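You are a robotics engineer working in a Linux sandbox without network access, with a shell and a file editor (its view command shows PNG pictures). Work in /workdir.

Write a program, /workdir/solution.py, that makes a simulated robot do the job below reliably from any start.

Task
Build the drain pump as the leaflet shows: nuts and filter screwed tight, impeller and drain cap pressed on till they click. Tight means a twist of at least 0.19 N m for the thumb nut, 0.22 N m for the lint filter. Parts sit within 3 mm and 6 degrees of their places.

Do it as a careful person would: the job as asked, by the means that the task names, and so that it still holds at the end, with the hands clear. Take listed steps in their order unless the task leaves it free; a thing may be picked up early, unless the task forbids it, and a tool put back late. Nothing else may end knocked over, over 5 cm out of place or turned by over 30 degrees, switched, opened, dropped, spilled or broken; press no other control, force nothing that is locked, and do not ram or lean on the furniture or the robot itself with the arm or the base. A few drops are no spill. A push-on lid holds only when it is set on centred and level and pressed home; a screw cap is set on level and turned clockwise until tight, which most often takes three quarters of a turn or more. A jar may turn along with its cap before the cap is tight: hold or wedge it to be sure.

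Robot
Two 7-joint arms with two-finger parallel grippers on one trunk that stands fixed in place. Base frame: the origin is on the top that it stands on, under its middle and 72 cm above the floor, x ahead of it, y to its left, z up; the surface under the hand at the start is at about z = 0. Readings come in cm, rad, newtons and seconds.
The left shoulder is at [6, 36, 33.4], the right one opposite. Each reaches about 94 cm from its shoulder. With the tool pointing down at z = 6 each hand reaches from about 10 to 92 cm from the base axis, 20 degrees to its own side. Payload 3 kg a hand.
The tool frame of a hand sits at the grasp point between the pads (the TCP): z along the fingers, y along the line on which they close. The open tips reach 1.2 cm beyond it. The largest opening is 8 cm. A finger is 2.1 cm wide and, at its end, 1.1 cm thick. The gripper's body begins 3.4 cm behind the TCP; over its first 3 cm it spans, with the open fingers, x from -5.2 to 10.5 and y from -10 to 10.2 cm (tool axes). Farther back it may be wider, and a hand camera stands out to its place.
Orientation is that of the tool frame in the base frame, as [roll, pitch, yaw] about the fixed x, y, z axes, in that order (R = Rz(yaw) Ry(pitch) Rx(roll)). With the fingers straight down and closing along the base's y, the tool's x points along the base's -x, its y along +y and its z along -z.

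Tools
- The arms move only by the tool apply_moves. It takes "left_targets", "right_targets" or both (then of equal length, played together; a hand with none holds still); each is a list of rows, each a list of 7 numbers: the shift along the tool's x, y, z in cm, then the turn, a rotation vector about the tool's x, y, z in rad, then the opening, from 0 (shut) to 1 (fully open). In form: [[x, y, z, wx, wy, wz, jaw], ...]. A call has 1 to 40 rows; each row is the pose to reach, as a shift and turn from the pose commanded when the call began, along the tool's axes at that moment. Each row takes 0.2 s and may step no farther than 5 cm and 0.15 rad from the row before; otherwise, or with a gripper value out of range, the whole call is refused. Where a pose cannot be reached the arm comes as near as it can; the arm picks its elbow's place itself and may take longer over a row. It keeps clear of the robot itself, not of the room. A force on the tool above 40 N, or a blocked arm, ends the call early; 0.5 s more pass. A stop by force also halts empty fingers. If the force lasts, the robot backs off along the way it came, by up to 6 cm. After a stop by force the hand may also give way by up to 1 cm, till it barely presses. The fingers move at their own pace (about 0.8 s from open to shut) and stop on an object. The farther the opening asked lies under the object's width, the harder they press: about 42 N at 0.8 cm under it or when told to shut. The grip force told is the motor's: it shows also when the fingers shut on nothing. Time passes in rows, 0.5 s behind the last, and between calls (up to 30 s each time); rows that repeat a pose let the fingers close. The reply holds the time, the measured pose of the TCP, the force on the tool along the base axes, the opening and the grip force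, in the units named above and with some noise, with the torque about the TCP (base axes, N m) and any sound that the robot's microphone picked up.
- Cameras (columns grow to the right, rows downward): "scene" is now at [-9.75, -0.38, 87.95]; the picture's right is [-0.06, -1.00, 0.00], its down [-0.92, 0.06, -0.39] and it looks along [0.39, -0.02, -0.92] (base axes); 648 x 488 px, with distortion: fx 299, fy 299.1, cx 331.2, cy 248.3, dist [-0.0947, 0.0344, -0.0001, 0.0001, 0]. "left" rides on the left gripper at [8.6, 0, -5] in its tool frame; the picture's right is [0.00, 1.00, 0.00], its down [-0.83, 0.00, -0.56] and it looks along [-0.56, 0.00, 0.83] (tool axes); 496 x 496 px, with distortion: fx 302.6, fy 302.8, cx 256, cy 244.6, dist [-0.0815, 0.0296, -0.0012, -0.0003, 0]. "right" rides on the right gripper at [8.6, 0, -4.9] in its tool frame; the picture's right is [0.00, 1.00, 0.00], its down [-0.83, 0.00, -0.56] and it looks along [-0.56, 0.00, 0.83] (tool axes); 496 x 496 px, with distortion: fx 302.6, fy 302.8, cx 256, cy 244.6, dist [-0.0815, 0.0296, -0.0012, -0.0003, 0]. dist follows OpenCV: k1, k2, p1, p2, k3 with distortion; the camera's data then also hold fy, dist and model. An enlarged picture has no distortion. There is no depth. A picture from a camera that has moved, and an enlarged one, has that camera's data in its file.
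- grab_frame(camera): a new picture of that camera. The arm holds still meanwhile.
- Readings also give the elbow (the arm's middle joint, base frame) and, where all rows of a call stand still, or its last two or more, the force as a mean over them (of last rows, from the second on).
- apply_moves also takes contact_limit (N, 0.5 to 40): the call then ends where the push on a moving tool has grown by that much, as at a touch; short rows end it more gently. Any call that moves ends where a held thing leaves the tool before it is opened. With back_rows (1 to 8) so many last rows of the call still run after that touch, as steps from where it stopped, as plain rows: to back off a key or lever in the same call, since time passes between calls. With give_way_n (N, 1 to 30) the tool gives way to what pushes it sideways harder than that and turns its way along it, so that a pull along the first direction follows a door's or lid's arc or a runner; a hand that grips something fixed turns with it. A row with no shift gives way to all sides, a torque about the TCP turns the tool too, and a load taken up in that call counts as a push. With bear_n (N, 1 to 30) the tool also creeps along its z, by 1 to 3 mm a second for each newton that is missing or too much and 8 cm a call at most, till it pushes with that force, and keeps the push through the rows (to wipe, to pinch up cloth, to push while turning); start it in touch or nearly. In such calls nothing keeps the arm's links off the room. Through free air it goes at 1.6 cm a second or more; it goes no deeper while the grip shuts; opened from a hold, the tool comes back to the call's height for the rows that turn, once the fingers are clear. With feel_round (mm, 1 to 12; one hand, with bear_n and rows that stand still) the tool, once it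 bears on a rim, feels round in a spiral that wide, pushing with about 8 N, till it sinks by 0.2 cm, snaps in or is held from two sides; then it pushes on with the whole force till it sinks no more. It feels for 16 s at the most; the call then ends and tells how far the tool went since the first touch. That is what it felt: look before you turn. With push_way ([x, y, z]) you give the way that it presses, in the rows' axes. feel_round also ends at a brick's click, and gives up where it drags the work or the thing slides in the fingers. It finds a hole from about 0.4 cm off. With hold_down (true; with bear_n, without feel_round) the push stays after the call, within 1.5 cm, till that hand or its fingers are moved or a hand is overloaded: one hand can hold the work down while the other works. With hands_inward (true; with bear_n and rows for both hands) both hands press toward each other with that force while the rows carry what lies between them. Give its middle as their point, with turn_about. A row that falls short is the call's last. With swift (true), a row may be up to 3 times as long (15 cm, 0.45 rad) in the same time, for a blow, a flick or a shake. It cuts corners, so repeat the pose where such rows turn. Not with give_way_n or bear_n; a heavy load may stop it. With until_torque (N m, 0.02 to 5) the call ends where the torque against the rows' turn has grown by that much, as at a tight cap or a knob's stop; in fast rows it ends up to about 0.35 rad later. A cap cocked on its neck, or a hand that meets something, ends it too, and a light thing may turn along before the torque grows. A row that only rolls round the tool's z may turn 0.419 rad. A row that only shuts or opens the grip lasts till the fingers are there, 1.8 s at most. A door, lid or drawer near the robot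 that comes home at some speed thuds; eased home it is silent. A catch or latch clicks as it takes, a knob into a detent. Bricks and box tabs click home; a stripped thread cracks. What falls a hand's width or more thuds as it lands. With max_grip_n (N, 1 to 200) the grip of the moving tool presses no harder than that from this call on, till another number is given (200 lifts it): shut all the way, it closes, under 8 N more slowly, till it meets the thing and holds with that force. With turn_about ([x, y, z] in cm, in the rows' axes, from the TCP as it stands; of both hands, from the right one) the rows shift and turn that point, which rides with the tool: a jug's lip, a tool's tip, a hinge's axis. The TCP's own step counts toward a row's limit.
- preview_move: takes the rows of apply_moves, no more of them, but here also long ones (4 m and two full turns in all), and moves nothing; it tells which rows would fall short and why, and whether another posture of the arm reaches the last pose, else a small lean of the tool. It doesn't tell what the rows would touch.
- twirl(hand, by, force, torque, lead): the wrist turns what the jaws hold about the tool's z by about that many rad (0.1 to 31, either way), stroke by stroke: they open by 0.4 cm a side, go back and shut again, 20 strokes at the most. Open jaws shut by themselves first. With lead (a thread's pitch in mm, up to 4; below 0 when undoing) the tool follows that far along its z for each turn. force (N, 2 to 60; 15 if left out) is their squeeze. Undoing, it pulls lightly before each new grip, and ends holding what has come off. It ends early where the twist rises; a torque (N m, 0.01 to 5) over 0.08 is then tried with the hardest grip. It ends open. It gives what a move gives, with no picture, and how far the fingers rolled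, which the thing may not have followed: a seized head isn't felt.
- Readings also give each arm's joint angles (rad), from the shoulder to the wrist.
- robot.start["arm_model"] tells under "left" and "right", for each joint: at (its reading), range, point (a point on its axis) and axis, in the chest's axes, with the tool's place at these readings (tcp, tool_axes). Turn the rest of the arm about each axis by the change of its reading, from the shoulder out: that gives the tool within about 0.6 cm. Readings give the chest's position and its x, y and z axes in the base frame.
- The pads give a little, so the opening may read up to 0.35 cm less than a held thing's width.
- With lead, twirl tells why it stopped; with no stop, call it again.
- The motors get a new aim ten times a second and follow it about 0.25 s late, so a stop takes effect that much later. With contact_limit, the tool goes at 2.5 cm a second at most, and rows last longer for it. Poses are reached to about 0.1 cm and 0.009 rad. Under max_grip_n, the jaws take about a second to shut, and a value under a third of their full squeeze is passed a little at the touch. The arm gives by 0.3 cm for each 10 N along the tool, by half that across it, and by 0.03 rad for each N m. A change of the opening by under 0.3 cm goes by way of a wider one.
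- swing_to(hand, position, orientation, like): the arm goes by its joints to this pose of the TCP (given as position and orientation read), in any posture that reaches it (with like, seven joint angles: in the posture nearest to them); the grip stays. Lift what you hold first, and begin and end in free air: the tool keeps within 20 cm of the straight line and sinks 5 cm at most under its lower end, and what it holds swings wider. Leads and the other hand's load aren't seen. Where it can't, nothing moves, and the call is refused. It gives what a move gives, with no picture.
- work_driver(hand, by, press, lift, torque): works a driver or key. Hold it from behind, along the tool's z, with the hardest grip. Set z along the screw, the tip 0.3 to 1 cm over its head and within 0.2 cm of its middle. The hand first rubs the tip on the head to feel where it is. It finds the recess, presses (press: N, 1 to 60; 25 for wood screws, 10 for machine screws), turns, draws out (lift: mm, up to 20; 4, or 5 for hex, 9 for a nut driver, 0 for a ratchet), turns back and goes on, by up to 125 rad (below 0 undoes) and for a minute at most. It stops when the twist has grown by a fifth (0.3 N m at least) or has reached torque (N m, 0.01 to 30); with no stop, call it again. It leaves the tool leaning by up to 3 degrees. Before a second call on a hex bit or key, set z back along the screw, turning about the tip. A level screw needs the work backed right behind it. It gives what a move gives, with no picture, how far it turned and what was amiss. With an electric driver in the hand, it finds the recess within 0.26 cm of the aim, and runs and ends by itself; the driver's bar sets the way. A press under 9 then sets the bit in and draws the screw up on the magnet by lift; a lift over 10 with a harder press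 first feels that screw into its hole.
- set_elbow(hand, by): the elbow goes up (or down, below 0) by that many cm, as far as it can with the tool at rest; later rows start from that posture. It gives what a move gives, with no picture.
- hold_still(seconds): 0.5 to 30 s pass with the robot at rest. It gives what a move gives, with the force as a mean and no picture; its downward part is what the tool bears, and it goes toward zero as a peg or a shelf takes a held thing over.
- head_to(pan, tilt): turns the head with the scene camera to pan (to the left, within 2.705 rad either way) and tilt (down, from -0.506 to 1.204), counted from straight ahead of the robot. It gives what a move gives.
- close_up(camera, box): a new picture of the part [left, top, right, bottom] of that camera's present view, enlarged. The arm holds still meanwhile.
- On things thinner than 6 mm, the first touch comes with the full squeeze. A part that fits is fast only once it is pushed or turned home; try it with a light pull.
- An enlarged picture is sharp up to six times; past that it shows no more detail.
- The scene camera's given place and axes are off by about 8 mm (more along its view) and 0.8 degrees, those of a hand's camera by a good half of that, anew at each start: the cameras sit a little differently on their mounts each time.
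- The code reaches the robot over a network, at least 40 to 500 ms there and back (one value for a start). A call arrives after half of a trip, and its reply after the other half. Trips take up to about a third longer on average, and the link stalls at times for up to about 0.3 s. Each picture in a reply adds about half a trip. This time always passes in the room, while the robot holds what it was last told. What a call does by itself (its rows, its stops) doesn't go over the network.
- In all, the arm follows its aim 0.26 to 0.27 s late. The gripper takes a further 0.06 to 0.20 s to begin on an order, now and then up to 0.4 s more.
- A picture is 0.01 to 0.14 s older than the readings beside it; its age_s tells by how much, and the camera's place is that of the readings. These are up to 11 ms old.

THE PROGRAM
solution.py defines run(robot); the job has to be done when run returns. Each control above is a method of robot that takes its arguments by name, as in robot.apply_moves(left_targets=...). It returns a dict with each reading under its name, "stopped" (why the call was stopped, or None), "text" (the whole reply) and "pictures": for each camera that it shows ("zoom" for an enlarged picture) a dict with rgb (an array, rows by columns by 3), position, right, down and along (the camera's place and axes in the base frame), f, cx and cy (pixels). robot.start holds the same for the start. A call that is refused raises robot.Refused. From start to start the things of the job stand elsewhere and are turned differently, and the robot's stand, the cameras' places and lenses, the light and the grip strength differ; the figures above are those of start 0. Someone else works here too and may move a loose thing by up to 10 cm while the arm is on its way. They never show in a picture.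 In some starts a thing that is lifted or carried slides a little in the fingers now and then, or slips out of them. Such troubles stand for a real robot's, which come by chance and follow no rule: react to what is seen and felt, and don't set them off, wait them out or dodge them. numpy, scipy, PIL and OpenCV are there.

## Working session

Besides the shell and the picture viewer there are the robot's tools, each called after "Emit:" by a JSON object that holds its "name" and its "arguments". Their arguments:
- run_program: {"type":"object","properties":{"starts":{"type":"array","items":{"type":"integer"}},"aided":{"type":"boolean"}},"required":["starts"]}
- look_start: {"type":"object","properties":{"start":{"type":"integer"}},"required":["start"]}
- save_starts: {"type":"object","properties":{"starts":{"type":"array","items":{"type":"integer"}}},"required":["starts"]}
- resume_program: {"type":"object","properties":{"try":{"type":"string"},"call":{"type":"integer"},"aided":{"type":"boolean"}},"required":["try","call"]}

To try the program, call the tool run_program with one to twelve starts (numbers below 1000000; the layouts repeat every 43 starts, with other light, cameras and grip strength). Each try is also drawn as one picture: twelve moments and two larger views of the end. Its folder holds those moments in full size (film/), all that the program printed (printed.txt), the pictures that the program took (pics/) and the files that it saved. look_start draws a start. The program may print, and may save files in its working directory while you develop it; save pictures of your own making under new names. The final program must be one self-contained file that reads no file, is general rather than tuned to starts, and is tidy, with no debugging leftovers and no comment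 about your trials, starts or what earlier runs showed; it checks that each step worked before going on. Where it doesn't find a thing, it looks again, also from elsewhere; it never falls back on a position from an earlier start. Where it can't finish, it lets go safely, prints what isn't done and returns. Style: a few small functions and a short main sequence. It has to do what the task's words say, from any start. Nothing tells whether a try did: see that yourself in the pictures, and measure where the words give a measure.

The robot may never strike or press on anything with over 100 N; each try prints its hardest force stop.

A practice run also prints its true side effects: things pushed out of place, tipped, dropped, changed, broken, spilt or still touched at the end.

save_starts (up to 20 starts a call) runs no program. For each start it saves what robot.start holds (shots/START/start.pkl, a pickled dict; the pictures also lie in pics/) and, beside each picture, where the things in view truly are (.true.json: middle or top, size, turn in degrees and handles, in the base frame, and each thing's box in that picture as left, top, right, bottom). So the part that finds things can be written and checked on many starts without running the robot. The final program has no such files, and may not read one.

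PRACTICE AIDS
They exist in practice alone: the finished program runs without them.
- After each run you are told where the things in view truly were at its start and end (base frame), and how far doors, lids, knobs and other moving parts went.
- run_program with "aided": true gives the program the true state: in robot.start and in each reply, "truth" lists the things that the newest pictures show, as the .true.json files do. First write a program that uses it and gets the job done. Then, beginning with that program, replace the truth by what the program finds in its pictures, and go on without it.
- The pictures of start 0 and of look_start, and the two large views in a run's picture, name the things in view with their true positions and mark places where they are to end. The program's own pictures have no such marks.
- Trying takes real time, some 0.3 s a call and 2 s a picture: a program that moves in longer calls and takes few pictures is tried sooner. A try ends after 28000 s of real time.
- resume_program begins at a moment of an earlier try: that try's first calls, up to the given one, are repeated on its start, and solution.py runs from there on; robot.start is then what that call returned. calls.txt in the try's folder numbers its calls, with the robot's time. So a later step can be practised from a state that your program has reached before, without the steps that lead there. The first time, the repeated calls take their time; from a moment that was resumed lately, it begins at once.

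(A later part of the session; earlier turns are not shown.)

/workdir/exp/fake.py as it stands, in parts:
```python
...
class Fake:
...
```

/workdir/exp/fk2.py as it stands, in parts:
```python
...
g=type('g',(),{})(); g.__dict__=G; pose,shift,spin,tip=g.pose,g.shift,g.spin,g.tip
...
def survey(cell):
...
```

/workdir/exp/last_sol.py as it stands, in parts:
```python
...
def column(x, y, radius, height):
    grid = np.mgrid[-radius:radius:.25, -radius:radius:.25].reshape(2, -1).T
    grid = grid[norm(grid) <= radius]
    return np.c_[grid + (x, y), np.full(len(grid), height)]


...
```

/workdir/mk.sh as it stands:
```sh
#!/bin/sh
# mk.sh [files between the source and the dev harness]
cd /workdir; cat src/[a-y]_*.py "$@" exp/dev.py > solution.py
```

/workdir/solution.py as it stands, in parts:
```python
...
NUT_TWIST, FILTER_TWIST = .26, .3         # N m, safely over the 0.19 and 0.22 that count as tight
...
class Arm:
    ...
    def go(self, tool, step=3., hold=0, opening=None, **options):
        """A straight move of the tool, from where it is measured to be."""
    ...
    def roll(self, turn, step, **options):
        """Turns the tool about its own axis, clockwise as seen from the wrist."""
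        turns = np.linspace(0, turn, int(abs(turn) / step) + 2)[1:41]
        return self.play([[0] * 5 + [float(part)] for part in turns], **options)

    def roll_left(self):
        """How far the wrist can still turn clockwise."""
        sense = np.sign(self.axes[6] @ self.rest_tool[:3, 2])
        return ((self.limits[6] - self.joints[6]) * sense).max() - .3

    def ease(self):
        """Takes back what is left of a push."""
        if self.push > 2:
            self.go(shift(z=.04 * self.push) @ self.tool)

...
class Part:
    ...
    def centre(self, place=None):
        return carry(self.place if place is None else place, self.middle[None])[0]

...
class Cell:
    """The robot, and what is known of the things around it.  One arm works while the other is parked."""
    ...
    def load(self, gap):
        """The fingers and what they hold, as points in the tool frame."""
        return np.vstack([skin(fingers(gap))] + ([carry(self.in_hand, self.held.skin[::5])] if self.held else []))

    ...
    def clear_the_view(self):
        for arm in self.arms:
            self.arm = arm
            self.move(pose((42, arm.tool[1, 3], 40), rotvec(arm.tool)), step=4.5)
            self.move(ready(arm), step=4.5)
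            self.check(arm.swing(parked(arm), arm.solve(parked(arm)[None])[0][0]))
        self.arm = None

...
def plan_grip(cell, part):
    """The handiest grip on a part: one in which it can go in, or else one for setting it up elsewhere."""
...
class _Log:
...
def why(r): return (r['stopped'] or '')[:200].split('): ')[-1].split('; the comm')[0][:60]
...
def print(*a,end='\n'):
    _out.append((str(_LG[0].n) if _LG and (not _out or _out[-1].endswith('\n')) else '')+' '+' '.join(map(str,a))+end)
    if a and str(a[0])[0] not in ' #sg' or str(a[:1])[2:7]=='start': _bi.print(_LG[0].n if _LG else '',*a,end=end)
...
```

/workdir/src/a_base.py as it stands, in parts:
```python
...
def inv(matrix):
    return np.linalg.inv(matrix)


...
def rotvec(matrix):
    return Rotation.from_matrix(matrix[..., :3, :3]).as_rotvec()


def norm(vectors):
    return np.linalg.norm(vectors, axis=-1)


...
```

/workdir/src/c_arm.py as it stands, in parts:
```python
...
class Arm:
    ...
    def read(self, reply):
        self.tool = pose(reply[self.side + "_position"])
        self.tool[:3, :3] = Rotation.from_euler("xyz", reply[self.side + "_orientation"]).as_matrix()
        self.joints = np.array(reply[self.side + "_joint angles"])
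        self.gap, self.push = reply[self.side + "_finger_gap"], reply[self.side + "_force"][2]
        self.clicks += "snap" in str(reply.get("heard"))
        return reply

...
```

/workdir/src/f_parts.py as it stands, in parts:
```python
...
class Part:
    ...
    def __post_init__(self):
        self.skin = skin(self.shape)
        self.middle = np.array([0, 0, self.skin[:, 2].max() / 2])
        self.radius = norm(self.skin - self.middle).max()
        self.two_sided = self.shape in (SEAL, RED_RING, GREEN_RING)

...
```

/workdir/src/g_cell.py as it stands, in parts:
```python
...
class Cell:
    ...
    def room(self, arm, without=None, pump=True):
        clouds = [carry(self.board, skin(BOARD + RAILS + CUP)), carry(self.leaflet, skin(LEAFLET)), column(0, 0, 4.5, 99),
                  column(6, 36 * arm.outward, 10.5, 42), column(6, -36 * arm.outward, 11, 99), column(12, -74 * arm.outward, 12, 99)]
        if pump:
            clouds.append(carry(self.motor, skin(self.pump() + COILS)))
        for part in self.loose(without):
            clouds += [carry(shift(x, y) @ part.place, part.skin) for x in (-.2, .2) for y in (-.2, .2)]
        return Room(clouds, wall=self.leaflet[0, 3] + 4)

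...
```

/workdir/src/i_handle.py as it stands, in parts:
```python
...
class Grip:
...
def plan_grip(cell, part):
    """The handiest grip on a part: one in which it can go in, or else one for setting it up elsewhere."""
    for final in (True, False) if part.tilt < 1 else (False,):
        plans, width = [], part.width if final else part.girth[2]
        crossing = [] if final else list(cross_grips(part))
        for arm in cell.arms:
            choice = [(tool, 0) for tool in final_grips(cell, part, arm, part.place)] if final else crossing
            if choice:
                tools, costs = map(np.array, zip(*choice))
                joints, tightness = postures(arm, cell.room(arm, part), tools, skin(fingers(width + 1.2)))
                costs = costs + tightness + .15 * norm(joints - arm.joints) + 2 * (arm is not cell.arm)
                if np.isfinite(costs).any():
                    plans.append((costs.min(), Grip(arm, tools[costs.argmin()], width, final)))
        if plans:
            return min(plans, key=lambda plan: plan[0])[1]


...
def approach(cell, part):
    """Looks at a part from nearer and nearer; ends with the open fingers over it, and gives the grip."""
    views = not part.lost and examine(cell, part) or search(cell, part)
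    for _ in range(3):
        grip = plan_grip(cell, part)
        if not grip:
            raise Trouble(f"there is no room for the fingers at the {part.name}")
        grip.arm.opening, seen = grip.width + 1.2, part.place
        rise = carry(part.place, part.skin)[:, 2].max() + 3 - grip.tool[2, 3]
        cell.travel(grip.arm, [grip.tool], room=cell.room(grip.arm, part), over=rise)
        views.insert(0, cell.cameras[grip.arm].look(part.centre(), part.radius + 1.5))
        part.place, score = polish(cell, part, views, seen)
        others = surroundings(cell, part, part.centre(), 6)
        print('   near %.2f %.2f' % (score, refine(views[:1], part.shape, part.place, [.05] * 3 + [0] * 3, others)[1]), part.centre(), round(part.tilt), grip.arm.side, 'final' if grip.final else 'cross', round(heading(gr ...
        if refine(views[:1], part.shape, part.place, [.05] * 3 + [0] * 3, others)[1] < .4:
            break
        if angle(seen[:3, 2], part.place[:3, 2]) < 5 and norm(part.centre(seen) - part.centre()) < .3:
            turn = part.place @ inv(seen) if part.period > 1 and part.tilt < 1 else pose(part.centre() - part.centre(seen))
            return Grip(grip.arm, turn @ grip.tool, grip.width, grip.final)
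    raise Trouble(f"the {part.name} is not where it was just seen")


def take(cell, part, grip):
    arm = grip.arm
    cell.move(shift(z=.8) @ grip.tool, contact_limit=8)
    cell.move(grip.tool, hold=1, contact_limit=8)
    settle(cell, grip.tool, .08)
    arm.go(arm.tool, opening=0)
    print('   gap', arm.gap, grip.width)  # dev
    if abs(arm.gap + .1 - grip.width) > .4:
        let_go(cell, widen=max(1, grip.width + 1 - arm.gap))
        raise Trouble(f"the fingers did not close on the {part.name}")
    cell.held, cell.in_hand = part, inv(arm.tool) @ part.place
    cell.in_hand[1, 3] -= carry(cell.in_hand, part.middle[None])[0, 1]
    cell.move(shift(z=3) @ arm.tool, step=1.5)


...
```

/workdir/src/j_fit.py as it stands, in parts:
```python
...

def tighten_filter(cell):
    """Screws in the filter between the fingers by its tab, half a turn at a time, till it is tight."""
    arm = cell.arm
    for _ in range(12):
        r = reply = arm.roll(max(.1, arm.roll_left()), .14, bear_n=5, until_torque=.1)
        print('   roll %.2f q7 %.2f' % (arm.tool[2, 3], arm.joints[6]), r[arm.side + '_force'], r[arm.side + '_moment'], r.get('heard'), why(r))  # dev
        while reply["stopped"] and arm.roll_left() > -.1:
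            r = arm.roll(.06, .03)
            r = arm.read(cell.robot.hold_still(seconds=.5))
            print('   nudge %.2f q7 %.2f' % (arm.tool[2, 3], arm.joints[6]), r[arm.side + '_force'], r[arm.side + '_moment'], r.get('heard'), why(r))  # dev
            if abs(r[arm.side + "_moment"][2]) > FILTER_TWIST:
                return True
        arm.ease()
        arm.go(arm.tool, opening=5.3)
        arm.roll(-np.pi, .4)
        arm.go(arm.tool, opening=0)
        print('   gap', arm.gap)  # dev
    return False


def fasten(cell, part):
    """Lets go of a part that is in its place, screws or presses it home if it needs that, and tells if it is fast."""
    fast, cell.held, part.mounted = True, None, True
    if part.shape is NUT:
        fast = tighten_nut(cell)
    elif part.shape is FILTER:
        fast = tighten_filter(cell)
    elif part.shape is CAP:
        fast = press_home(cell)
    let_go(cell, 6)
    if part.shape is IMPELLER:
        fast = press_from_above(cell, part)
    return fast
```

```bash
cd /workdir && python3 - <<'E'
p='/workdir/src/g_cell.py'; s=open(p).read()
s=s.replace("column(0, 0, 4.5, 99),\n                  column(6, 36 * arm.outward, 10.5, 42), column(6, -36 * arm.outward, 11, 99)","column(0, 0, 4, 99),\n                  column(6, 36 * arm.outward, 9.5, 42), column(6, -36 * arm.outward, 9.5, 99)")
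open(p,'w').write(s)
p='/workdir/src/f_parts.py'; s=open(p).read()
s=s.replace('''        self.two_sided =''','''        self.failed = []      # grips that were tried on it in vain
        self.two_sided =''')
open(p,'w').write(s)
p='/workdir/src/i_handle.py'; s=open(p).read()
s=s.replace('''                if np.isfinite(costs).any():
''','''                for grip in part.failed:
                    if grip.arm is arm and norm((grip.tool - tools[0])[:3, 3]) < 4:
                        costs += 5 * np.exp(-(norm(rotvec(tools @ inv(grip.tool))) / .5) ** 2)
                if np.isfinite(costs).any():
''')
s=s.replace('''        if plans:
            return min(plans, key=lambda plan: plan[0])[1]
''','''    return min(plans, key=lambda plan: plan[0])[1] if plans else None
''').replace('''    for final in (True, False) if part.tilt < 1 else (False,):
        plans, width = [], part.width if final else part.girth[2]
''','''    plans = []
    for final in (True, False) if part.tilt < 1 else (False,):
        if any(cost < 8 for cost, _ in plans):
            break
        width = part.width if final else part.girth[2]
''').replace("plans.append((costs.min(), Grip","plans.append((costs.min() + 5 * (not final), Grip")
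s=s.replace('''        grip.arm.opening, seen = grip.width + 1.2, part.place
''','''        grip.arm.opening, seen = grip.width + 1.2, part.place
        part.failed.append(grip)
''').replace('''            turn = part.place @ inv(seen) if''','''            turn = part.place @ inv(seen) if''').replace('''            return Grip(grip.arm, turn @ grip.tool, grip.width, grip.final)
''','''            return Grip(grip.arm, turn @ grip.tool, grip.width, grip.final)
        part.failed.pop()
''').replace('''    cell.held, cell.in_hand = part, inv(arm.tool) @ part.place
''','''    part.failed.pop()
    cell.held, cell.in_hand = part, inv(arm.tool) @ part.place
''')
open(p,'w').write(s)
E
export OMP_NUM_THREADS=1; ./mk.sh;  python3 exp/fk2.py 1 2 > /tmp/a.txt 2>&1 & python3 exp/fk2.py 0 15 > /tmp/b.txt 2>&1; wait; cat /tmp/a.txt /tmp/b.txt
```

```text
layout 1
370 calls 370 clock 425.5609104050378 real 59 cpu 58
  relays ['[ 24.   -10.     1.95] 0 -0.10']
layout 2
368 calls 368 clock 414.2679351518511 real 49 cpu 105
  relays ['[ 36. -12.   2.] 0 -0.10']
layout 0
99 Trying again: there is no room for the fingers at the shaft seal
107 Trying again: there is no room for the fingers at the shaft seal
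115 Trying again: there is no room for the fingers at the shaft seal
123 Trying again: there is no room for the fingers at the shaft seal
131 Trying again: there is no room for the fingers at the shaft seal
139 Trying again: there is no room for the fingers at the shaft seal
139 Not done: the shaft seal cannot be fitted
144 calls 144 clock 228.77784385623366 real 16 cpu 17
  relays []
layout 15
!! row unreachable left [30.5   2.   19.83] [[ 0.95 -0.16  0.    2.64  0.    0.66  2.94]]
!! row unreachable left [30.5   2.   19.83] [[ 0.95 -0.16  0.    2.64  0.    0.66  2.94]]
!! row unreachable left [30.5   2.   19.83] [[ 0.95 -0.16  0.    2.64  0.    0.66  6.08]]
!! row unreachable left [30.5   2.   19.83] [[ 0.95 -0.16  0.    2.64  0.    0.66  6.08]]
!! row unreachable left [30.5   2.   19.83] [[ 0.95 -0.16  0.    2.64  0.    0.66  6.82]]
!! row unreachable left [30.5   2.   19.83] [[ 0.95 -0.16  0.    2.64  0.    0.66  6.82]]
!! row unreachable left [30.5   2.   19.83] [[ 0.95 -0.16  0.    2.64  0.    0.66  9.96]]
!! row unreachable left [30.5   2.   19.83] [[ 0.95 -0.16  0.    2.64  0.    0.66  9.96]]
!! row unreachable left [30.5   2.   19.83] [[ 0.95 -0.16  0.    2.64  0.    0.66 10.7 ]]
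!! row unreachable left [30.5   2.   19.83] [[ 0.95 -0.16  0.    2.64  0.    0.66 10.7 ]]
!! row unreachable left [30.5   2.   19.83] [[ 0.95 -0.16  0.    2.64  0.    0.66  7.56]]
!! row unreachable left [30.5   2.   19.83] [[ 0.95 -0.16  0.    2.64  0.    0.66  7.56]]
!! row unreachable left [30.5   2.   19.83] [[ 0.95 -0.16  0.    2.64  0.    0.66  8.25]]
!! row unreachable left [30.5   2.   19.83] [[ 0.95 -0.16  0.    2.64  0.    0.66  8.25]]
!! row unreachable left [30.5   2.   19.83] [[ 0.95 -0.16  0.    2.64  0.    0.66 11.39]]
!! row unreachable left [30.5   2.   19.83] [[ 0.95 -0.16  0.    2.64  0.    0.66 11.39]]
!! row unreachable left [30.5   2.   19.83] [[ 0.95 -0.16  0.    2.64  0.    0.66 12.11]]
!! row unreachable left [30.5   2.   19.83] [[ 0.95 -0.16  0.    2.64  0.    0.66 12.11]]
!! row unreachable left [30.5   2.   19.83] [[ 0.95 -0.16  0.    2.64  0.    0.66 15.25]]
!! row unreachable left [30.5   2.   19.83] [[ 0.95 -0.16  0.    2.64  0.    0.66 15.25]]
!! row unreachable left [30.5   2.   19.83] [[ 0.95 -0.16  0.    2.64  0.    0.66 15.94]]
!! row unreachable left [30.5   2.   19.83] [[ 0.95 -0.16  0.    2.64  0.    0.66 15.94]]
!! row unreachable left [30.5   2.   19.83] [[ 0.95 -0.16  0.    2.64  0.    0.66 12.8 ]]
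!! row unreachable left [30.5   2.   19.83] [[ 0.95 -0.16  0.    2.64  0.    0.66 12.8 ]]
!! row unreachable left [30.5   2.   19.83] [[ 0.95 -0.16  0.    2.64  0.    0.66 13.52]]
!! row unreachable left [30.5   2.   19.83] [[ 0.95 -0.16  0.    2.64  0.    0.66 13.52]]
!! row unreachable left [30.5   2.   19.83] [[ 0.95 -0.16  0.    2.64  0.    0.66 16.66]]
!! row unreachable left [30.5   2.   19.83] [[ 0.95 -0.16  0.    2.64  0.    0.66 16.66]]
!! row unreachable left [30.5   2.   19.83] [[ 0.95 -0.16  0.    2.64  0.    0.66 17.34]]
!! row unreachable left [30.5   2.   19.83] [[ 0.95 -0.16  0.    2.64  0.    0.66 17.28]]
!! row unreachable left [30.5   2.   19.83] [[ 0.95 -0.16  0.    2.64  0.    0.66 17.28]]
!! row unreachable left [30.5   2.   25.83] [[ 0.95 -0.28  0.    2.59  0.    0.84 17.28]]
435 calls 435 clock 579.6836401027889 real 129 cpu 142
  relays ['[ 40.  -34.    0.8] 0 -0.10', '[ 40.   -36.     0.95] 0 -0.10', '[ 36. -16.   2.] 0 -0.10']
```

```bash
cd /workdir && python3 - <<'E'
p='/workdir/src/j_fit.py'; s=open(p).read()
a=s.index('def tighten_filter'); b=s.index('def fasten')
s=s[:a]+'''def tighten_filter(cell):
    """Screws in the filter between the fingers by its tab, stroke by stroke, till it is tight."""
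    arm = cell.arm
    for _ in range(12):
        if arm.roll_left() < .3:
            arm.ease()
            arm.go(arm.tool, opening=5.3)
            arm.roll(-3.14, .4)
            arm.go(arm.tool, opening=0)
            print('   gap', arm.gap)  # dev
        r = reply = arm.roll(min(3, arm.roll_left()), .14, bear_n=5, until_torque=.1)
        print('   roll %.2f q7 %.2f' % (arm.tool[2, 3], arm.joints[6]), r[arm.side + '_force'], r[arm.side + '_moment'], r.get('heard'), why(r))  # dev
        for _ in range(12 if reply["stopped"] else 0):
            r = arm.roll(.06, .03)
            print('   nudge %.2f q7 %.2f' % (arm.tool[2, 3], arm.joints[6]), r[arm.side + '_force'], r[arm.side + '_moment'], r.get('heard'), why(r))  # dev
            if abs(r[arm.side + "_moment"][2]) > FILTER_TWIST:
                return True
            if arm.roll_left() < 0:
                break
    return False


'''+s[b:]
open(p,'w').write(s)
E
cat > exp/skip.py <<'E'
"""python3 exp/skip.py A:1,2 B:3,4 -> exp/sk.py"""
import sys,pickle
ALL=['rotor','bearing','shaft seal','impeller','red seal','housing','left nut','right nut','green seal','filter','drain cap']
SETS={'A':ALL[:6],'B':['red seal','housing','green seal','filter','drain cap'],'C':['red seal','housing','left nut','right nut']}
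D={}
for a in sys.argv[1:]:
    k,ns=a.split(':')
    for n in ns.split(','): D[round(pickle.load(open(f'/workdir/shots/{n}/start.pkl','rb'))['left_position'][1],1),round(pickle.load(open(f'/workdir/shots/{n}/start.pkl','rb'))['right_position'][0],1)]=[x for x in ALL if x not in SETS[k]]
open('/workdir/exp/sk.py','w').write(f'''
_D={D!r}; _r0=run
def run(robot):
    global SKIP
    SKIP=_D[min(_D,key=lambda k:abs(k[0]-robot.start['left_position'][1])+abs(k[1]-robot.start['right_position'][0]))]; _r0(robot)
''')
print(list(D))
E
python3 exp/skip.py A:2,14,16,5 B:1,6,7,11; ./mk.sh exp/sk.py
cat > exp/sweep.py <<'E'
"""which upright parts have no grip"""
import sys; A=sys.argv[1:]; sys.argv=['x']; exec(open('/workdir/exp/fk2.py').read())
for n in A:
    f=Fake(n); cell=g.Cell(g._Log(f)); cell.clear_the_view(); survey(cell); out=[]
    for part in cell.parts:
        if part.lost: out.append(part.name+' ?')
        elif part.tilt>1: out.append('(%s %d %s)'%(part.name,part.tilt,(part.centre()-cell.motor[:3,3]).round(1)[:2]))
        else:
            grip=g.plan_grip(cell,part)
            if not grip or not grip.final: out.append('%s %s %s rel %s'%(part.name,'relay' if grip else 'NONE',part.centre().round(1),(part.centre()-cell.motor[:3,3]).round(1)[:2]))
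        part.mounted=True
    print(n,' | '.join(out),flush=True)
E
cp solution.py /tmp/sol_sweep.py; (OMP_NUM_THREADS=1 nohup python3 exp/sweep.py $(seq 0 19) > /tmp/sweep.txt 2>&1 &) ; sleep 8; cat /tmp/sweep.txt
```

```text
[(50.5, 48.5), (23.0, 58.7), (35.4, 65.6), (22.7, 52.2), (29.7, 48.8), (27.1, 62.6), (8.2, 58.1), (35.8, 52.6)]
```

Emit:
{"name": "run_program", "arguments": {"starts": [2,14,16,5,1,6,7,11]}}

```text
start 2: the program ran to its end; ended at 630 s after 402 calls; force stops 0; side effects: none; picture: runs/029_start2/film.png
truly, at the start (base frame, cm): magnet rotor middle [20.4, 14.3, 4.5], turned 113.0 degrees; brass bearing middle [43.2, 22.3, 1.8], turned -47.0 degrees; shaft seal middle [36.8, 21.8, 1.5], turned 82.0 degrees; red housing seal middle [33.5, 28.5, 2.0], turned -90.0 degrees; pump housing middle [24.6, -12.4, 5.1], turned -108.0 degrees; green filter seal middle [40.9, 32.0, 2.0], turned -90.0 degrees; thumb nut middle [25.8, 24.4, 2.2], turned 92.0 degrees; thumb nut middle [36.6, -19.0, 2.2], turned -179.0 degrees; impeller middle [41.2, 40.7, 1.0], turned 64.0 degrees; lint filter middle [25.6, -27.9, 3.6], turned -162.0 degrees; drain cap middle [41.8, 8.8, 2.0], turned -41.0 degrees; pump leaflet middle [60.3, 1.1, 13.3], turned -92.0 degrees; pump motor middle [31.7, 7.0, 8.7], turned -90.0 degrees; blue work board middle [32.5, 7.0, 1.0], turned -90.0 degrees
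truly, at the end (base frame, cm): brass bearing middle [30.5, 6.9, 7.4], turned 31.0 degrees; shaft seal middle [30.5, 7.0, 8.7], turned 97.0 degrees; red housing seal middle [30.2, 6.8, 7.9], turned -28.0 degrees; pump housing middle [24.6, -12.4, 5.1], turned -108.0 degrees; green filter seal middle [40.9, 32.0, 2.0], turned -90.0 degrees; thumb nut middle [25.8, 24.4, 2.2], turned 92.0 degrees; thumb nut middle [36.6, -19.0, 2.2], turned -179.0 degrees; impeller middle [30.5, 7.0, 10.1], turned 34.0 degrees; lint filter middle [25.6, -27.9, 3.6], turned -162.0 degrees; drain cap middle [41.8, 8.8, 2.0], turned -41.0 degrees
60 Trying again: the rotor slipped out of the fingers
271 Trying again: the red seal is not in its place
399 Not done: the red seal is nowhere to be seen
402 calls 402 clock 630.5 real 1010 cpu 75

start 14: the program ran to its end; ended at 201 s after 97 calls; force stops 0; side effects: none; picture: runs/029_start14/film.png
truly, at the start (base frame, cm): magnet rotor middle [28.4, 30.7, 4.5], turned -47.0 degrees; brass bearing middle [18.4, -1.5, 0.8], turned 79.0 degrees; shaft seal middle [45.5, 2.4, 1.1], turned 28.0 degrees; red housing seal middle [33.5, 23.5, 2.0], turned -90.0 degrees; pump housing middle [38.2, -14.0, 5.1], turned -90.0 degrees; green filter seal middle [40.9, 27.0, 2.0], turned -90.0 degrees; thumb nut middle [37.8, -24.6, 2.2], turned -57.0 degrees; thumb nut middle [20.1, 7.4, 2.2], turned 100.0 degrees; impeller middle [21.9, 15.8, 2.0], turned -166.0 degrees; lint filter middle [20.7, -31.7, 3.6], turned 140.0 degrees; drain cap middle [43.3, -26.0, 2.0], turned -90.0 degrees; pump leaflet middle [61.3, -4.4, 13.3], turned -90.0 degrees; pump motor middle [31.7, 2.0, 8.7], turned -90.0 degrees; blue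 work board middle [32.5, 2.0, 1.0], turned -90.0 degrees
truly, at the end (base frame, cm): magnet rotor middle [28.4, 30.7, 4.5], turned -47.0 degrees; brass bearing middle [18.4, -1.5, 0.8], turned 79.0 degrees; shaft seal middle [45.5, 2.4, 1.1], turned 28.0 degrees; red housing seal middle [33.5, 23.5, 2.0], turned -90.0 degrees; pump housing middle [38.2, -14.0, 5.1], turned -90.0 degrees; green filter seal middle [40.9, 27.0, 2.0], turned -90.0 degrees; thumb nut middle [37.8, -24.6, 2.2], turned -57.0 degrees; thumb nut middle [20.1, 7.4, 2.2], turned 100.0 degrees; impeller middle [21.9, 15.8, 2.0], turned -166.0 degrees; lint filter middle [20.7, -31.7, 3.6], turned 140.0 degrees; drain cap middle [43.3, -26.0, 2.0], turned -90.0 degrees
51 Trying again: the right arm falls short
59 Trying again: the right arm falls short
67 Trying again: the right arm falls short
75 Trying again: the right arm falls short
83 Trying again: the right arm falls short
91 Trying again: the right arm falls short
91 Not done: the rotor cannot be fitted
97 calls 97 clock 201.2 real 312 cpu 36

start 16: the program ran to its end; ended at 539 s after 243 calls; force stops 0; side effects: none; picture: runs/029_start16/film.png
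truly, at the start (base frame, cm): magnet rotor middle [23.0, 18.9, 4.5], turned 114.0 degrees; brass bearing middle [15.3, 25.5, 0.8], turned 109.0 degrees; shaft seal middle [30.0, -1.3, 1.5], turned 174.0 degrees; red housing seal middle [33.5, 33.5, 2.0], turned -90.0 degrees; pump housing middle [38.2, -4.0, 5.1], turned -90.0 degrees; green filter seal middle [40.9, 37.0, 2.0], turned -90.0 degrees; thumb nut middle [44.3, 9.6, 2.2], turned -22.0 degrees; thumb nut middle [16.4, 6.4, 1.2], turned 13.0 degrees; impeller middle [21.3, 12.6, 2.0], turned -37.0 degrees; lint filter middle [28.3, -9.8, 4.6], turned 10.0 degrees; drain cap middle [41.1, -14.1, 2.0], turned -75.0 degrees; pump leaflet middle [60.3, 20.1, 13.3], turned -92.0 degrees; pump motor middle [31.7, 12.0, 8.7], turned -90.0 degrees; blue work board middle [32.5, 12.0, 1.0], turned -90.0 degrees
truly, at the end (base frame, cm): magnet rotor middle [30.5, 12.0, 6.7], turned -169.0 degrees; brass bearing middle [15.3, 25.5, 0.8], turned 109.0 degrees; shaft seal middle [30.0, -1.3, 1.5], turned 174.0 degrees; red housing seal middle [33.5, 33.5, 2.0], turned -90.0 degrees; pump housing middle [38.2, -4.0, 5.1], turned -90.0 degrees; green filter seal middle [40.9, 37.0, 2.0], turned -90.0 degrees; thumb nut middle [44.3, 9.6, 2.2], turned -22.0 degrees; thumb nut middle [16.4, 6.4, 1.2], turned 13.0 degrees; impeller middle [21.3, 12.6, 2.0], turned -37.0 degrees; lint filter middle [28.3, -9.8, 4.6], turned 10.0 degrees; drain cap middle [41.1, -14.1, 2.0], turned -75.0 degrees
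truly, parts that move: brown mailer right inner wall turns from 90 (shut) to 0 (open) degrees: 0 at the start, 0 to 0 on the way, 0 at the end
84 Trying again: the rotor is not in its place
241 Not done: the rotor is nowhere to be seen
243 calls 243 clock 538.9 real 837 cpu 159

start 5: the program ran to its end; ended at 176 s after 99 calls; force stops 0; side effects: none; picture: runs/029_start5/film.png
truly, at the start (base frame, cm): magnet rotor middle [22.8, 30.3, 4.5], turned 61.0 degrees; brass bearing middle [28.7, 31.4, 1.8], turned 169.0 degrees; shaft seal middle [22.7, -3.3, 1.5], turned 80.0 degrees; red housing seal middle [33.5, 23.5, 2.0], turned -90.0 degrees; pump housing middle [38.3, -14.0, 5.1], turned -90.0 degrees; green filter seal middle [40.9, 27.0, 2.0], turned -90.0 degrees; thumb nut middle [44.3, 11.3, 2.2], turned -108.0 degrees; thumb nut middle [17.6, -16.7, 1.2], turned 16.0 degrees; impeller middle [21.8, 25.4, 2.0], turned 88.0 degrees; lint filter middle [43.1, -26.3, 4.6], turned -112.0 degrees; drain cap middle [23.2, -27.0, 2.0], turned -153.0 degrees; pump leaflet middle [61.3, -1.9, 13.3], turned -90.0 degrees; pump motor middle [31.7, 2.0, 8.7], turned -90.0 degrees; blue work board middle [32.5, 2.0, 1.0], turned -90.0 degrees
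truly, at the end (base frame, cm): magnet rotor middle [22.8, 30.3, 4.5], turned 61.0 degrees; brass bearing middle [28.7, 31.4, 1.8], turned 169.0 degrees; shaft seal middle [22.7, -3.3, 1.5], turned 80.0 degrees; red housing seal middle [33.5, 23.5, 2.0], turned -90.0 degrees; pump housing middle [38.3, -14.0, 5.1], turned -90.0 degrees; green filter seal middle [40.9, 27.0, 2.0], turned -90.0 degrees; thumb nut middle [44.3, 11.3, 2.2], turned -108.0 degrees; thumb nut middle [17.6, -16.7, 1.2], turned 16.0 degrees; impeller middle [21.8, 25.4, 2.0], turned 88.0 degrees; lint filter middle [43.1, -26.3, 4.6], turned -112.0 degrees; drain cap middle [23.2, -27.0, 2.0], turned -153.0 degrees
52 Trying again: the right arm falls short
61 Trying again: the right arm falls short
69 Trying again: the right arm falls short
77 Trying again: the right arm falls short
85 Trying again: the right arm falls short
93 Trying again: the right arm falls short
93 Not done: the rotor cannot be fitted
99 calls 99 clock 175.7 real 276 cpu 34

start 1: the program ran to its end; ended at 437 s after 202 calls; force stops 0; side effects: none; picture: runs/029_start1/film.png
truly, at the start (base frame, cm): magnet rotor middle [27.8, -6.4, 4.5], turned -141.0 degrees; brass bearing middle [18.4, 6.1, 0.8], turned -108.0 degrees; shaft seal middle [18.9, 23.9, 0.5], turned -71.0 degrees; red housing seal middle [33.5, 33.5, 2.0], turned -90.0 degrees; pump housing middle [38.2, -4.0, 5.1], turned -90.0 degrees; green filter seal middle [40.9, 37.0, 2.0], turned -90.0 degrees; thumb nut middle [30.0, 0.1, 2.2], turned 71.0 degrees; thumb nut middle [19.1, -1.6, 1.2], turned 121.0 degrees; impeller middle [21.7, 11.6, 2.0], turned 5.0 degrees; lint filter middle [38.8, -17.1, 4.6],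 turned -19.0 degrees; drain cap middle [26.9, -21.5, 1.0], turned -135.0 degrees; pump leaflet middle [60.7, 2.1, 13.3], turned -90.0 degrees; pump motor middle [31.7, 12.0, 8.7], turned -90.0 degrees; blue work board middle [32.5, 12.0, 1.0], turned -90.0 degrees
truly, at the end (base frame, cm): magnet rotor middle [27.8, -6.4, 4.5], turned -141.0 degrees; brass bearing middle [18.4, 6.1, 0.8], turned -108.0 degrees; shaft seal middle [18.9, 23.9, 0.5], turned -71.0 degrees; red housing seal middle [30.6, 12.0, 7.4], turned -179.0 degrees; pump housing middle [31.1, 12.5, 12.8], turned -92.0 degrees; green filter seal middle [37.8, -3.8, 1.2], turned 165.0 degrees; thumb nut middle [30.0, 0.1, 2.2], turned 71.0 degrees; thumb nut middle [19.1, -1.6, 1.2], turned 121.0 degrees; impeller middle [21.7, 11.6, 2.0], turned 5.0 degrees; lint filter middle [38.8, -17.1, 4.6], turned -19.0 degrees; drain cap middle [26.9, -21.5, 1.0], turned -135.0 degrees
138 Trying again: the pump is not where it was
154 Trying again: the motor is not to be seen
165 Trying again: the motor is not to be seen
176 Trying again: the motor is not to be seen
187 Trying again: the motor is not to be seen
198 Trying again: the motor is not to be seen
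198 Not done: the green seal cannot be fitted
202 calls 202 clock 436.6 real 748 cpu 86

start 6: the program ran to its end; ended at 722 s after 304 calls; force stops 0; side effects: none; picture: runs/029_start6/film.png
truly, at the start (base frame, cm): magnet rotor middle [48.5, 27.3, 3.5], turned -105.0 degrees; brass bearing middle [14.7, 5.6, 0.8], turned 163.0 degrees; shaft seal middle [23.2, 8.5, 1.5], turned -112.0 degrees; red housing seal middle [33.5, 18.5, 2.0], turned -90.0 degrees; pump housing middle [38.2, -19.0, 5.1], turned -90.0 degrees; green filter seal middle [40.9, 22.0, 2.0], turned -90.0 degrees; thumb nut middle [34.3, 10.3, 2.2], turned -19.0 degrees; thumb nut middle [43.6, -3.2, 2.2], turned 53.0 degrees; impeller middle [30.5, 27.2, 2.0], turned 85.0 degrees; lint filter middle [24.1, -36.0, 3.6], turned -127.0 degrees; drain cap middle [40.7, -32.4, 2.0], turned 75.0 degrees; pump leaflet middle [59.3, 0.6, 13.3], turned -89.0 degrees; pump motor middle [31.7, -3.0, 8.7], turned -90.0 degrees; blue work board middle [32.5, -3.0, 1.0], turned -90.0 degrees
truly, at the end (base frame, cm): magnet rotor middle [48.5, 27.3, 3.5], turned -105.0 degrees; brass bearing middle [14.7, 5.6, 0.8], turned 163.0 degrees; shaft seal middle [23.2, 8.5, 1.5], turned -112.0 degrees; pump housing middle [30.8, -3.0, 11.7], turned -90.0 degrees; green filter seal middle [39.8, -22.3, 1.2], turned -2.0 degrees; thumb nut middle [34.3, 10.3, 2.2], turned -19.0 degrees; thumb nut middle [43.6, -3.2, 2.2], turned 53.0 degrees; impeller middle [30.5, 27.2, 2.0], turned 85.0 degrees; lint filter middle [24.1, -36.0, 3.6], turned -127.0 degrees; drain cap middle [40.7, -32.4, 2.0], turned 75.0 degrees
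truly, parts that move: door lever turns from 0 (shut) to 40 (open) degrees: -0 at the start, -0 to -0 on the way, -0 at the end
78 Trying again: the housing is not where it was just seen
245 Trying again: the green seal does not go in
258 Trying again: there is no room for the fingers at the green seal
271 Trying again: there is no room for the fingers at the green seal
281 Trying again: there is no room for the fingers at the green seal
291 Trying again: there is no room for the fingers at the green seal
301 Trying again: there is no room for the fingers at the green seal
301 Not done: the green seal cannot be fitted
304 calls 304 clock 721.5 real 1451 cpu 269

start 7: the program ran to its end; ended at 377 s after 218 calls; force stops 0; side effects: none; picture: runs/029_start7/film.png
truly, at the start (base frame, cm): magnet rotor middle [15.4, -15.1, 4.5], turned 58.0 degrees; brass bearing middle [16.3, 10.0, 1.8], turned 73.0 degrees; shaft seal middle [16.9, -0.9, 1.5], turned 173.0 degrees; red housing seal middle [28.5, 18.5, 2.0], turned -90.0 degrees; pump housing middle [31.3, -23.4, 5.1], turned -115.0 degrees; green filter seal middle [35.9, 22.0, 2.0], turned -90.0 degrees; thumb nut middle [13.1, 2.8, 1.2], turned 88.0 degrees; thumb nut middle [28.8, -37.1, 1.2], turned -28.0 degrees; impeller middle [19.9, 20.6, 2.0], turned -170.0 degrees; lint filter middle [21.4, -36.8, 3.6], turned -70.0 degrees; drain cap middle [35.3, -9.1, 2.0], turned 23.0 degrees; pump leaflet middle [55.7, -0.2, 13.3], turned -93.0 degrees; pump motor middle [26.7, -3.0, 8.7], turned -90.0 degrees; blue work board middle [27.5, -3.0, 1.0], turned -90.0 degrees
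truly, at the end (base frame, cm): magnet rotor middle [15.4, -15.1, 4.5], turned 59.0 degrees; brass bearing middle [16.3, 10.0, 1.8], turned 73.0 degrees; shaft seal middle [16.9, -0.9, 1.5], turned 173.0 degrees; red housing seal middle [24.7, -2.0, 8.0], turned -142.0 degrees; pump housing middle [31.3, -23.4, 5.1], turned -115.0 degrees; green filter seal middle [35.9, 22.0, 2.0], turned -90.0 degrees; thumb nut middle [13.1, 2.8, 1.2], turned 88.0 degrees; thumb nut middle [28.8, -37.1, 1.2], turned -28.0 degrees; impeller middle [19.9, 20.6, 2.0], turned -170.0 degrees; lint filter middle [21.4, -36.8, 3.6], turned -70.0 degrees; drain cap middle [35.3, -9.1, 2.0], turned 23.0 degrees
truly, parts that move: door lever turns from 0 (shut) to 40 (open) degrees: -0 at the start, -0 to -0 on the way, -0 at the end
75 Trying again: the red seal is not in its place
158 Cannot look there: the left arm is hemmed in
215 Not done: the red seal is nowhere to be seen
218 calls 218 clock 377.4 real 633 cpu 56

start 11: the program ran to its end; ended at 512 s after 259 calls; force stops 1, the hardest at 40 N; side effects: none; picture: runs/029_start11/film.png
truly, at the start (base frame, cm): magnet rotor middle [43.9, 15.1, 4.5], turned -26.0 degrees; brass bearing middle [25.7, 30.5, 1.8], turned -154.0 degrees; shaft seal middle [39.2, 17.6, 1.5], turned 52.0 degrees; red housing seal middle [33.5, 23.5, 2.0], turned -90.0 degrees; pump housing middle [36.3, -18.6, 5.1], turned 152.0 degrees; green filter seal middle [40.9, 27.0, 2.0], turned -90.0 degrees; thumb nut middle [44.6, -3.9, 2.2], turned -64.0 degrees; thumb nut middle [20.5, -24.4, 2.2], turned 98.0 degrees; impeller middle [15.0, 17.2, 1.0], turned 124.0 degrees; lint filter middle [27.6, -32.8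, 3.6], turned -5.0 degrees; drain cap middle [17.0, -2.7, 1.0], turned 62.0 degrees; pump leaflet middle [60.7, -0.9, 13.3], turned -86.0 degrees; pump motor middle [31.7, 2.0, 8.7], turned -90.0 degrees; blue work board middle [32.5, 2.0, 1.0], turned -90.0 degrees
truly, at the end (base frame, cm): magnet rotor middle [43.9, 15.1, 4.5], turned -26.0 degrees; brass bearing middle [25.7, 30.5, 1.8], turned -154.0 degrees; shaft seal middle [39.2, 17.6, 1.5], turned 52.0 degrees; pump housing middle [30.7, 1.9, 11.7], turned -90.0 degrees; green filter seal middle [40.0, 39.8, 0.2], turned -137.0 degrees; thumb nut middle [44.6, -3.9, 2.2], turned -64.0 degrees; thumb nut middle [20.5, -24.4, 2.2], turned 98.0 degrees; impeller middle [15.0, 17.2, 1.0], turned 124.0 degrees; lint filter middle [27.6, -32.8, 3.6], turned -5.0 degrees; drain cap middle [17.0, -2.7, 1.0], turned 62.0 degrees
187 Trying again: the green seal does not go in
204 Trying again: there is no room for the fingers at the green seal
217 Trying again: there is no room for the fingers at the green seal
230 Trying again: there is no room for the fingers at the green seal
243 Trying again: there is no room for the fingers at the green seal
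256 Trying again: there is no room for the fingers at the green seal
256 Not done: the green seal cannot be fitted
259 calls 259 clock 511.6 real 1072 cpu 120
```

```bash
cd /workdir; cat /tmp/sweep.txt | cut -c1-330; for n in 2 1; do echo "=== $n"; grep -v "noted\|candidate" runs/029_start$n/out.txt | cut -c1-150 | head -95; done
```

```text
0 (shaft seal 36 [-11.3 -10.1]) | (impeller 23 [-11.5  -3.7]) | right nut relay [ 23.1 -32.9   1.2] rel [ -2.4 -34.9] | (drain cap 89 [16.5 -1.4])
1 impeller relay [21.7 11.6  2. ] rel [-8.8 -0.4]
2 drain cap relay [41.8  8.8  2. ] rel [11.3  1.8]
3 (filter 75 [ -1.9 -36.2])
4 (bearing 37 [-11.6  -6.4]) | (impeller 23 [-11.5  20.3])
5 
6 filter relay [ 24.1 -36.    3.6] rel [ -6.4 -33. ]
7 filter relay [ 21.4 -36.8   3.6] rel [ -4.1 -33.8]
8 (filter 75 [ 18.6 -33.5])
9 impeller relay [49.5 17.2  1. ] rel [19.  25.2] | (right nut 89 [-17.8  -9.3]) | filter relay [ 24.7 -38.3   4.6] rel [ -5.8 -30.3]
10 impeller relay [17.8 -2.6  1. ] rel [-12.7  15.4] | left nut NONE [ 19.1 -28.8   1.2] rel [-11.4 -10.8] | right nut ? | filter ? | drain cap relay [ 40.3 -50.4   1. ] rel [  9.8 -32.4]
11 drain cap relay [17.  -2.7  1. ] rel [-13.5  -4.7]
12 (bearing 89 [-12.1  20.4]) | shaft seal relay [54.5 35.3  0.5] rel [24.  23.3] | impeller relay [27.9 41.1  2. ] rel [-2.6 29.1]
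13 rotor relay [17.  23.3  3.5] rel [-13.5  21.3] | (bearing 12 [ 2.5 32.1]) | impeller relay [ 27.5 -10.8   2. ] rel [ -3.  -12.8] | (filter 75 [-15.4   1.7])
14 (shaft seal 51 [15.   0.4]) | filter relay [ 20.7 -31.7   3.6] rel [ -9.8 -33.7]
15 bearing relay [43.2 -1.8  1.8] rel [12.7 -3.8] | impeller relay [43.   9.4  2. ] rel [12.5  7.4] | drain cap relay [43.5 -9.3  2. ] rel [ 13.  -11.3]
16 bearing relay [15.3 25.5  0.8] rel [-15.2  13.5] | shaft seal NONE [30.  -1.3  1.5] rel [ -0.5 -13.3]
17 (right nut 89 [-17.1 -14.6]) | drain cap relay [44.6 -4.7  2. ] rel [14.1 -6.7]
18 (impeller 17 [-12.3   4. ]) | right nut relay [21.  10.9  2.2] rel [-9.5  8.9] | drain cap relay [42.   5.4  2. ] rel [11.5  3.4]
19 (bearing 12 [14.6 32.2]) | (left nut 179 [-16.  -28.5]) | (filter 75 [  8.8 -35.6]) | (drain cap 179 [-14.4 -12.6])
=== 2
13    survey 0.74
25    calib right 0.57 [30.5   7.09  0.99] -0.21
40    calib left 0.59 [30.48  6.96  1.01] -0.65
40 # 40 rotor t 70.2
49    far 0.51 [20.35 14.36  4.53] 0
52    far 0.53 [20.36 14.37  4.53] 0
55    near 0.48 0.53 [20.38 14.34  4.53] 0 right final -60
59    gap 0.66 0.74
60 Trying again: the rotor slipped out of the fingers
65    refind 0.58 [30.52  7.1   1.01] -0.05
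75    far 0.54 [20.28 14.3   4.53] 0
78    far 0.52 [20.3  14.29  4.53] 0
81    near 0.50 0.53 [20.31 14.28  4.53] 0 right final -60
84    gap 0.68 0.74
85 # 85 rotor held t 161.9
88    held 0.69 [ 0.11  0.02 -0.  ] [-0.19  0.12  0.  ]
89    motor 0.57 [-0.02 -0.02  0.  ] -0.11  
91    held 0.68 [ 0.11 -0.03 -0.07] [ 0.12 -0.31 -0.  ]
92    motor 0.63 [-0.02 -0.03  0.  ] -0.13  
99    down 1.46 [ 0.03 -0.07  3.67] t0.3
99 # 99 rotor in t 180.2
103    motor 0.61 [-0.   -0.06  0.  ] -0.17  sits 0.49 [ 0.01 -0.    2.28] t0.0
109    motor 0.52 [-0.02  0.07 -0.01] -0.20  sits 0.51 [ 0.03 -0.01  2.21] t0.2
109    RESULT rotor True 0.009328213457064916
109 # 109 bearing t 189.6
114    far 0.88 [43.16 22.35  1.87] 0
118    near 0.90 0.90 [43.17 22.34  1.87] 0 right final -160
122    gap 2.68 2.8
123 # 123 bearing held t 208.2
127    held 0.89 [-0.05  0.05  0.04] [ 0.01 -0.12  0.  ]
128    motor 0.53 [-0.03 -0.04  0.  ] -0.15  guide 0.41 [0.01 0.04 2.2 ] 
130    held 0.81 [-0.04 -0.03  0.02] [ 0.02 -0.04  0.  ]
131    motor 0.45 [ 0.   -0.02  0.  ] -0.22  guide 0.39 [0.03 0.04 2.2 ] 
138    down 2.38 [0.1  0.13 7.98] t0.4
138 # 138 bearing in t 225.8
142    motor 0.53 [ 0.01 -0.07  0.  ] -0.15  sits 0.81 [-0.    0.    5.63] t0.9
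142    RESULT bearing True 0.03014367472295909
142 # 142 shaft seal t 228.2
146    far 0.79 [36.79 21.85  1.52] 0
149    near 0.69 0.84 [36.79 21.84  1.51] 0 right final -70
157    gap 2.06 2.2
158 # 158 shaft seal held t 246.9
162    held 0.76 [-0.01  0.01  0.04] [ 0.11 -0.58  0.  ]
163    motor 0.56 [-0.02  0.03 -0.  ] -0.16  guide 0.48 [-0.05 -0.01  2.2 ] 
165    held 0.77 [-0.03 -0.    0.01] [0.02 0.03 0.  ]
166    motor 0.57 [-0.01  0.04  0.  ] -0.16  guide 0.43 [-0.02 -0.01  2.2 ] 
168    down 1.24 [-0.1   0.07  8.44] t0.3
168 # 168 shaft seal in t 258.6
172    motor 0.58 [-0.01  0.04  0.  ] -0.19  sits 0.75 [ 0.05 -0.03  7.25] t0.4
172    RESULT shaft seal True 0.053459070554398025
172 # 172 impeller t 261.0
181    far 0.81 [41.17 40.63  0.95] 0
185    near 0.70 0.78 [41.18 40.62  0.95] 0 left final 108
191    gap 2.21 2.2
192 # 192 impeller held t 289.8
196    held 0.73 [-0.08 -0.01 -0.07] [0.11 0.28 1.28]
197    motor 0.54 [ 0.   -0.13  0.  ] -0.31  guide 0.46 [-0.06 -0.1   2.2 ] 
199    held 0.74 [-0.03 -0.   -0.04] [ 0.22 -0.26  0.39]
200    motor 0.54 [-0.   -0.15  0.  ] -0.36  guide 0.47 [-0.07 -0.09  2.2 ] 
207    down 0.91 [-0.03 -0.3   9.02] t0.1
208    felt 0.66 [ 0.01 -0.17  8.77] t1.1 
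208 # 208 impeller in t 324.3
219    press 6 12.28 [-0.1, 0.6, 5.1] None 
220    press 12 12.27 [0.0, 0.0, 14.0] None 
221    press 20 12.27 [-1.6, 1.8, 21.8] None 
222    press 28 12.26 [-2.9, 4.1, 27.5] None 
226    motor 0.64 [-0.01 -0.11  0.  ] -0.46  sits 0.74 [ 0.01 -0.02  8.25] t0.2
226    RESULT impeller False 0.1493102554619412
226 # 226 red seal t 345.7
230    far 0.61 [33.56 28.45  2.07] 0
233    far 0.63 [33.47 28.41  2.07] 0
237    near 0.55 0.66 [33.47 28.41  2.07] 0 left final 20
240    gap 5.6 5.8
241 # 241 red seal held t 371.8
245    held? 0.43 0.46
245    held 0.43 [-0.06  0.01  0.  ] [0.28 1.   0.  ]
246    motor 0.52 [ 0.02 -0.03  0.  ] -0.45  
248    held? 0.35 0.44
248    held 0.44 [-0.25  0.05 -0.12] [-1.11  2.14 -0.  ]
249    motor 0.48 [ 0.03 -0.05  0.  ] -0.45  
256    down 3.55 [-0.03 -0.08  9.75] t0.2
257    felt 2.67 [-0.27 -0.39  8.87] t2.4 it sank and bears again, or is held from two sides
257 # 257 red seal in t 396.9
261    motor 0.47 [ 0.05 -0.04  0.  ] -0.53  sits 0.32 [-0.05  0.02  6.66] t0.3
267    motor 0.40 [-0.04 -0.01 -0.  ] -0.72     refind 0.57 [30.48  6.96  1.02] -0.44
271 sits 0.34 [0.01 0.02 6.17] t1.2
271    RESULT red seal True None
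271 Trying again: the red seal is not in its place
275    refind 0.62 [30.48  6.98  1.02] -0.52
399 Not done: the red seal is nowhere to be seen
402 calls 402 clock 630.5 real 1010 cpu 75
=== 1
13    survey 0.71
25    calib right 0.61 [30.46 11.95  1.  ] -0.07
41    calib left 0.70 [30.61 11.97  1.03] -0.60
41 # 41 red seal t 77.9
45    far 0.73 [33.61 33.48  2.02] 0
49    near 0.66 0.66 [33.61 33.49  2.02] 0 left final 10
52    gap 5.6 5.8
53 # 53 red seal held t 121.6
58    held? 0.54 0.54
58    held 0.54 [-0.   -0.11 -0.21] [-0.72  0.77 -0.  ]
59    motor 0.68 [0.01 0.02 0.  ] -0.57  
61    held 0.56 [-0.05 -0.02  0.11] [-0.33 -0.41  0.  ]
62    motor 0.66 [ 0.01  0.01 -0.  ] -0.56  
69    down 2.72 [0.17 0.04 8.91] t0.1
69 # 69 red seal in t 146.9
73    motor 0.68 [0. 0. 0.] -0.60  sits 0.69 [0.05 0.   6.19] t1.6
73    RESULT red seal True -0.006356140328851012
73 # 73 housing t 149.7
77    far 0.63 [38.08 -4.03  5.1 ] 0
79    near 0.68 0.71 [38.08 -4.02  5.11] 0 left final 89
86    gap 5.74 5.8
87 # 87 housing held t 188.1
91    held 0.66 [ 0.03  0.07 -0.04] [-0.09 -0.23 -0.11]
92    motor 0.64 [-0.02  0.   -0.  ] -0.55  
94    held 0.65 [ 0.03  0.02 -0.01] [-0.02  0.    0.04]
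95    motor 0.58 [-0.02  0.01 -0.  ] -0.58  
101    down 0.04 [-0.04  0.03  6.64] t0.4
101 # 101 housing in t 210.2
105    motor 0.71 [-0.02  0.    0.  ] -0.55  sits 0.70 [-0.06  0.01  6.65] t0.1
105    RESULT housing True 0.04841449731137892
105 # 105 green seal t 213.1
109    far 0.65 [41.   36.95  2.02] 0
112    near 0.66 0.62 [41.   36.96  2.03] 0 left final 160
116    gap 5.6 5.8
117 # 117 green seal held t 234.5
121    held? 0.49 0.54
121    held 0.49 [ 0.01  0.03 -0.09] [ 0.86 -0.69 -0.  ]
122    motor 0.60 [-0.06  0.01  0.01] -0.65  guide 0.64 [-0.   0.   6.6] 
124    held? 0.54 0.54
124    held 0.54 [ 0.07  0.04 -0.17] [-0.03  0.61  0.  ]
125    motor 0.55 [-0.06  0.    0.01] -0.73  guide 0.61 [-0.    0.    6.61] 
129    down 0.33 [-0.03 -0.08 14.45] t0.2
130    felt 0.19 [-0.04  0.08 14.31] t0.9 it sank and bears again, or is held from two sides
131    down 0.22 [ 0.01 -0.   14.34] t0.4
132    felt 0.18 [ 0.02 -0.31 14.3 ] t0.7 
137    held 0.56 [ 0.28  0.01 -0.05] [-0.38  1.56  0.  ]
138    motor 0.24 [-0.05  0.04 -0.  ] -0.47  guide 0.21 [0.02 0.07 6.6 ] 
138 Trying again: the pump is not where it was
142    set up [37.82 -3.88  1.62] 1 -0.03
148    refind 0.39 [30.63 11.92  1.03] -0.41
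148    refind 0.39 [30.63 11.93  1.03] -0.41
151    refind 0.42 [30.8  11.84  1.03] -3.30
151    refind 0.43 [30.8  11.84  1.03] -3.30
154    refind 0.46 [30.58 11.93  1.03] -0.48
154    refind 0.47 [30.59 11.93  1.03] -0.45
154 Trying again: the motor is not to be seen
159    refind 0.35 [30.78 12.01  1.03] -1.40
159    refind 0.35 [30.78 12.01  1.03] -1.39
162    refind 0.44 [30.82 11.85  1.03] -3.30
162    refind 0.44 [30.82 11.85  1.03] -3.29
165    refind 0.46 [30.59 11.93  1.03] -0.54
165    refind 0.46 [30.59 11.93  1.03] -0.56
165 Trying again: the motor is not to be seen
170    refind 0.38 [30.65 11.94  1.03] -0.48
170    refind 0.38 [30.66 11.95  1.03] -0.51
173    refind 0.41 [30.84 11.85  1.03] -3.39
173    refind 0.41 [30.84 11.86  1.03] -3.41
176    refind 0.46 [30.6  11.93  1.03] -0.54
176    refind 0.46 [30.61 11.93  1.03] -0.52
176 Trying again: the motor is not to be seen
181    refind 0.36 [30.81 12.06  1.03] -2.22
181    refind 0.36 [30.81 12.06  1.03] -2.18
184    refind 0.40 [30.83 11.88  1.03] -3.38
184    refind 0.40 [30.83 11.87  1.03] -3.38
187    refind 0.46 [30.62 11.93  1.03] -0.45
187    refind 0.46 [30.62 11.93  1.03] -0.45
187 Trying again: the motor is not to be seen
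192    refind 0.38 [30.66 11.93  1.03] -0.56
192    refind 0.38 [30.66 11.93  1.03] -0.53
195    refind 0.44 [30.71 11.96  1.03] -0.73
195    refind 0.44 [30.71 11.96  1.03] -0.75
198    refind 0.46 [30.6  11.9   1.03] -0.50
198    refind 0.46 [30.59 11.9   1.03] -0.53
198 Trying again: the motor is not to be seen
198 Not done: the green seal cannot be fitted
202 calls 202 clock 436.6 real 748 cpu 86
```

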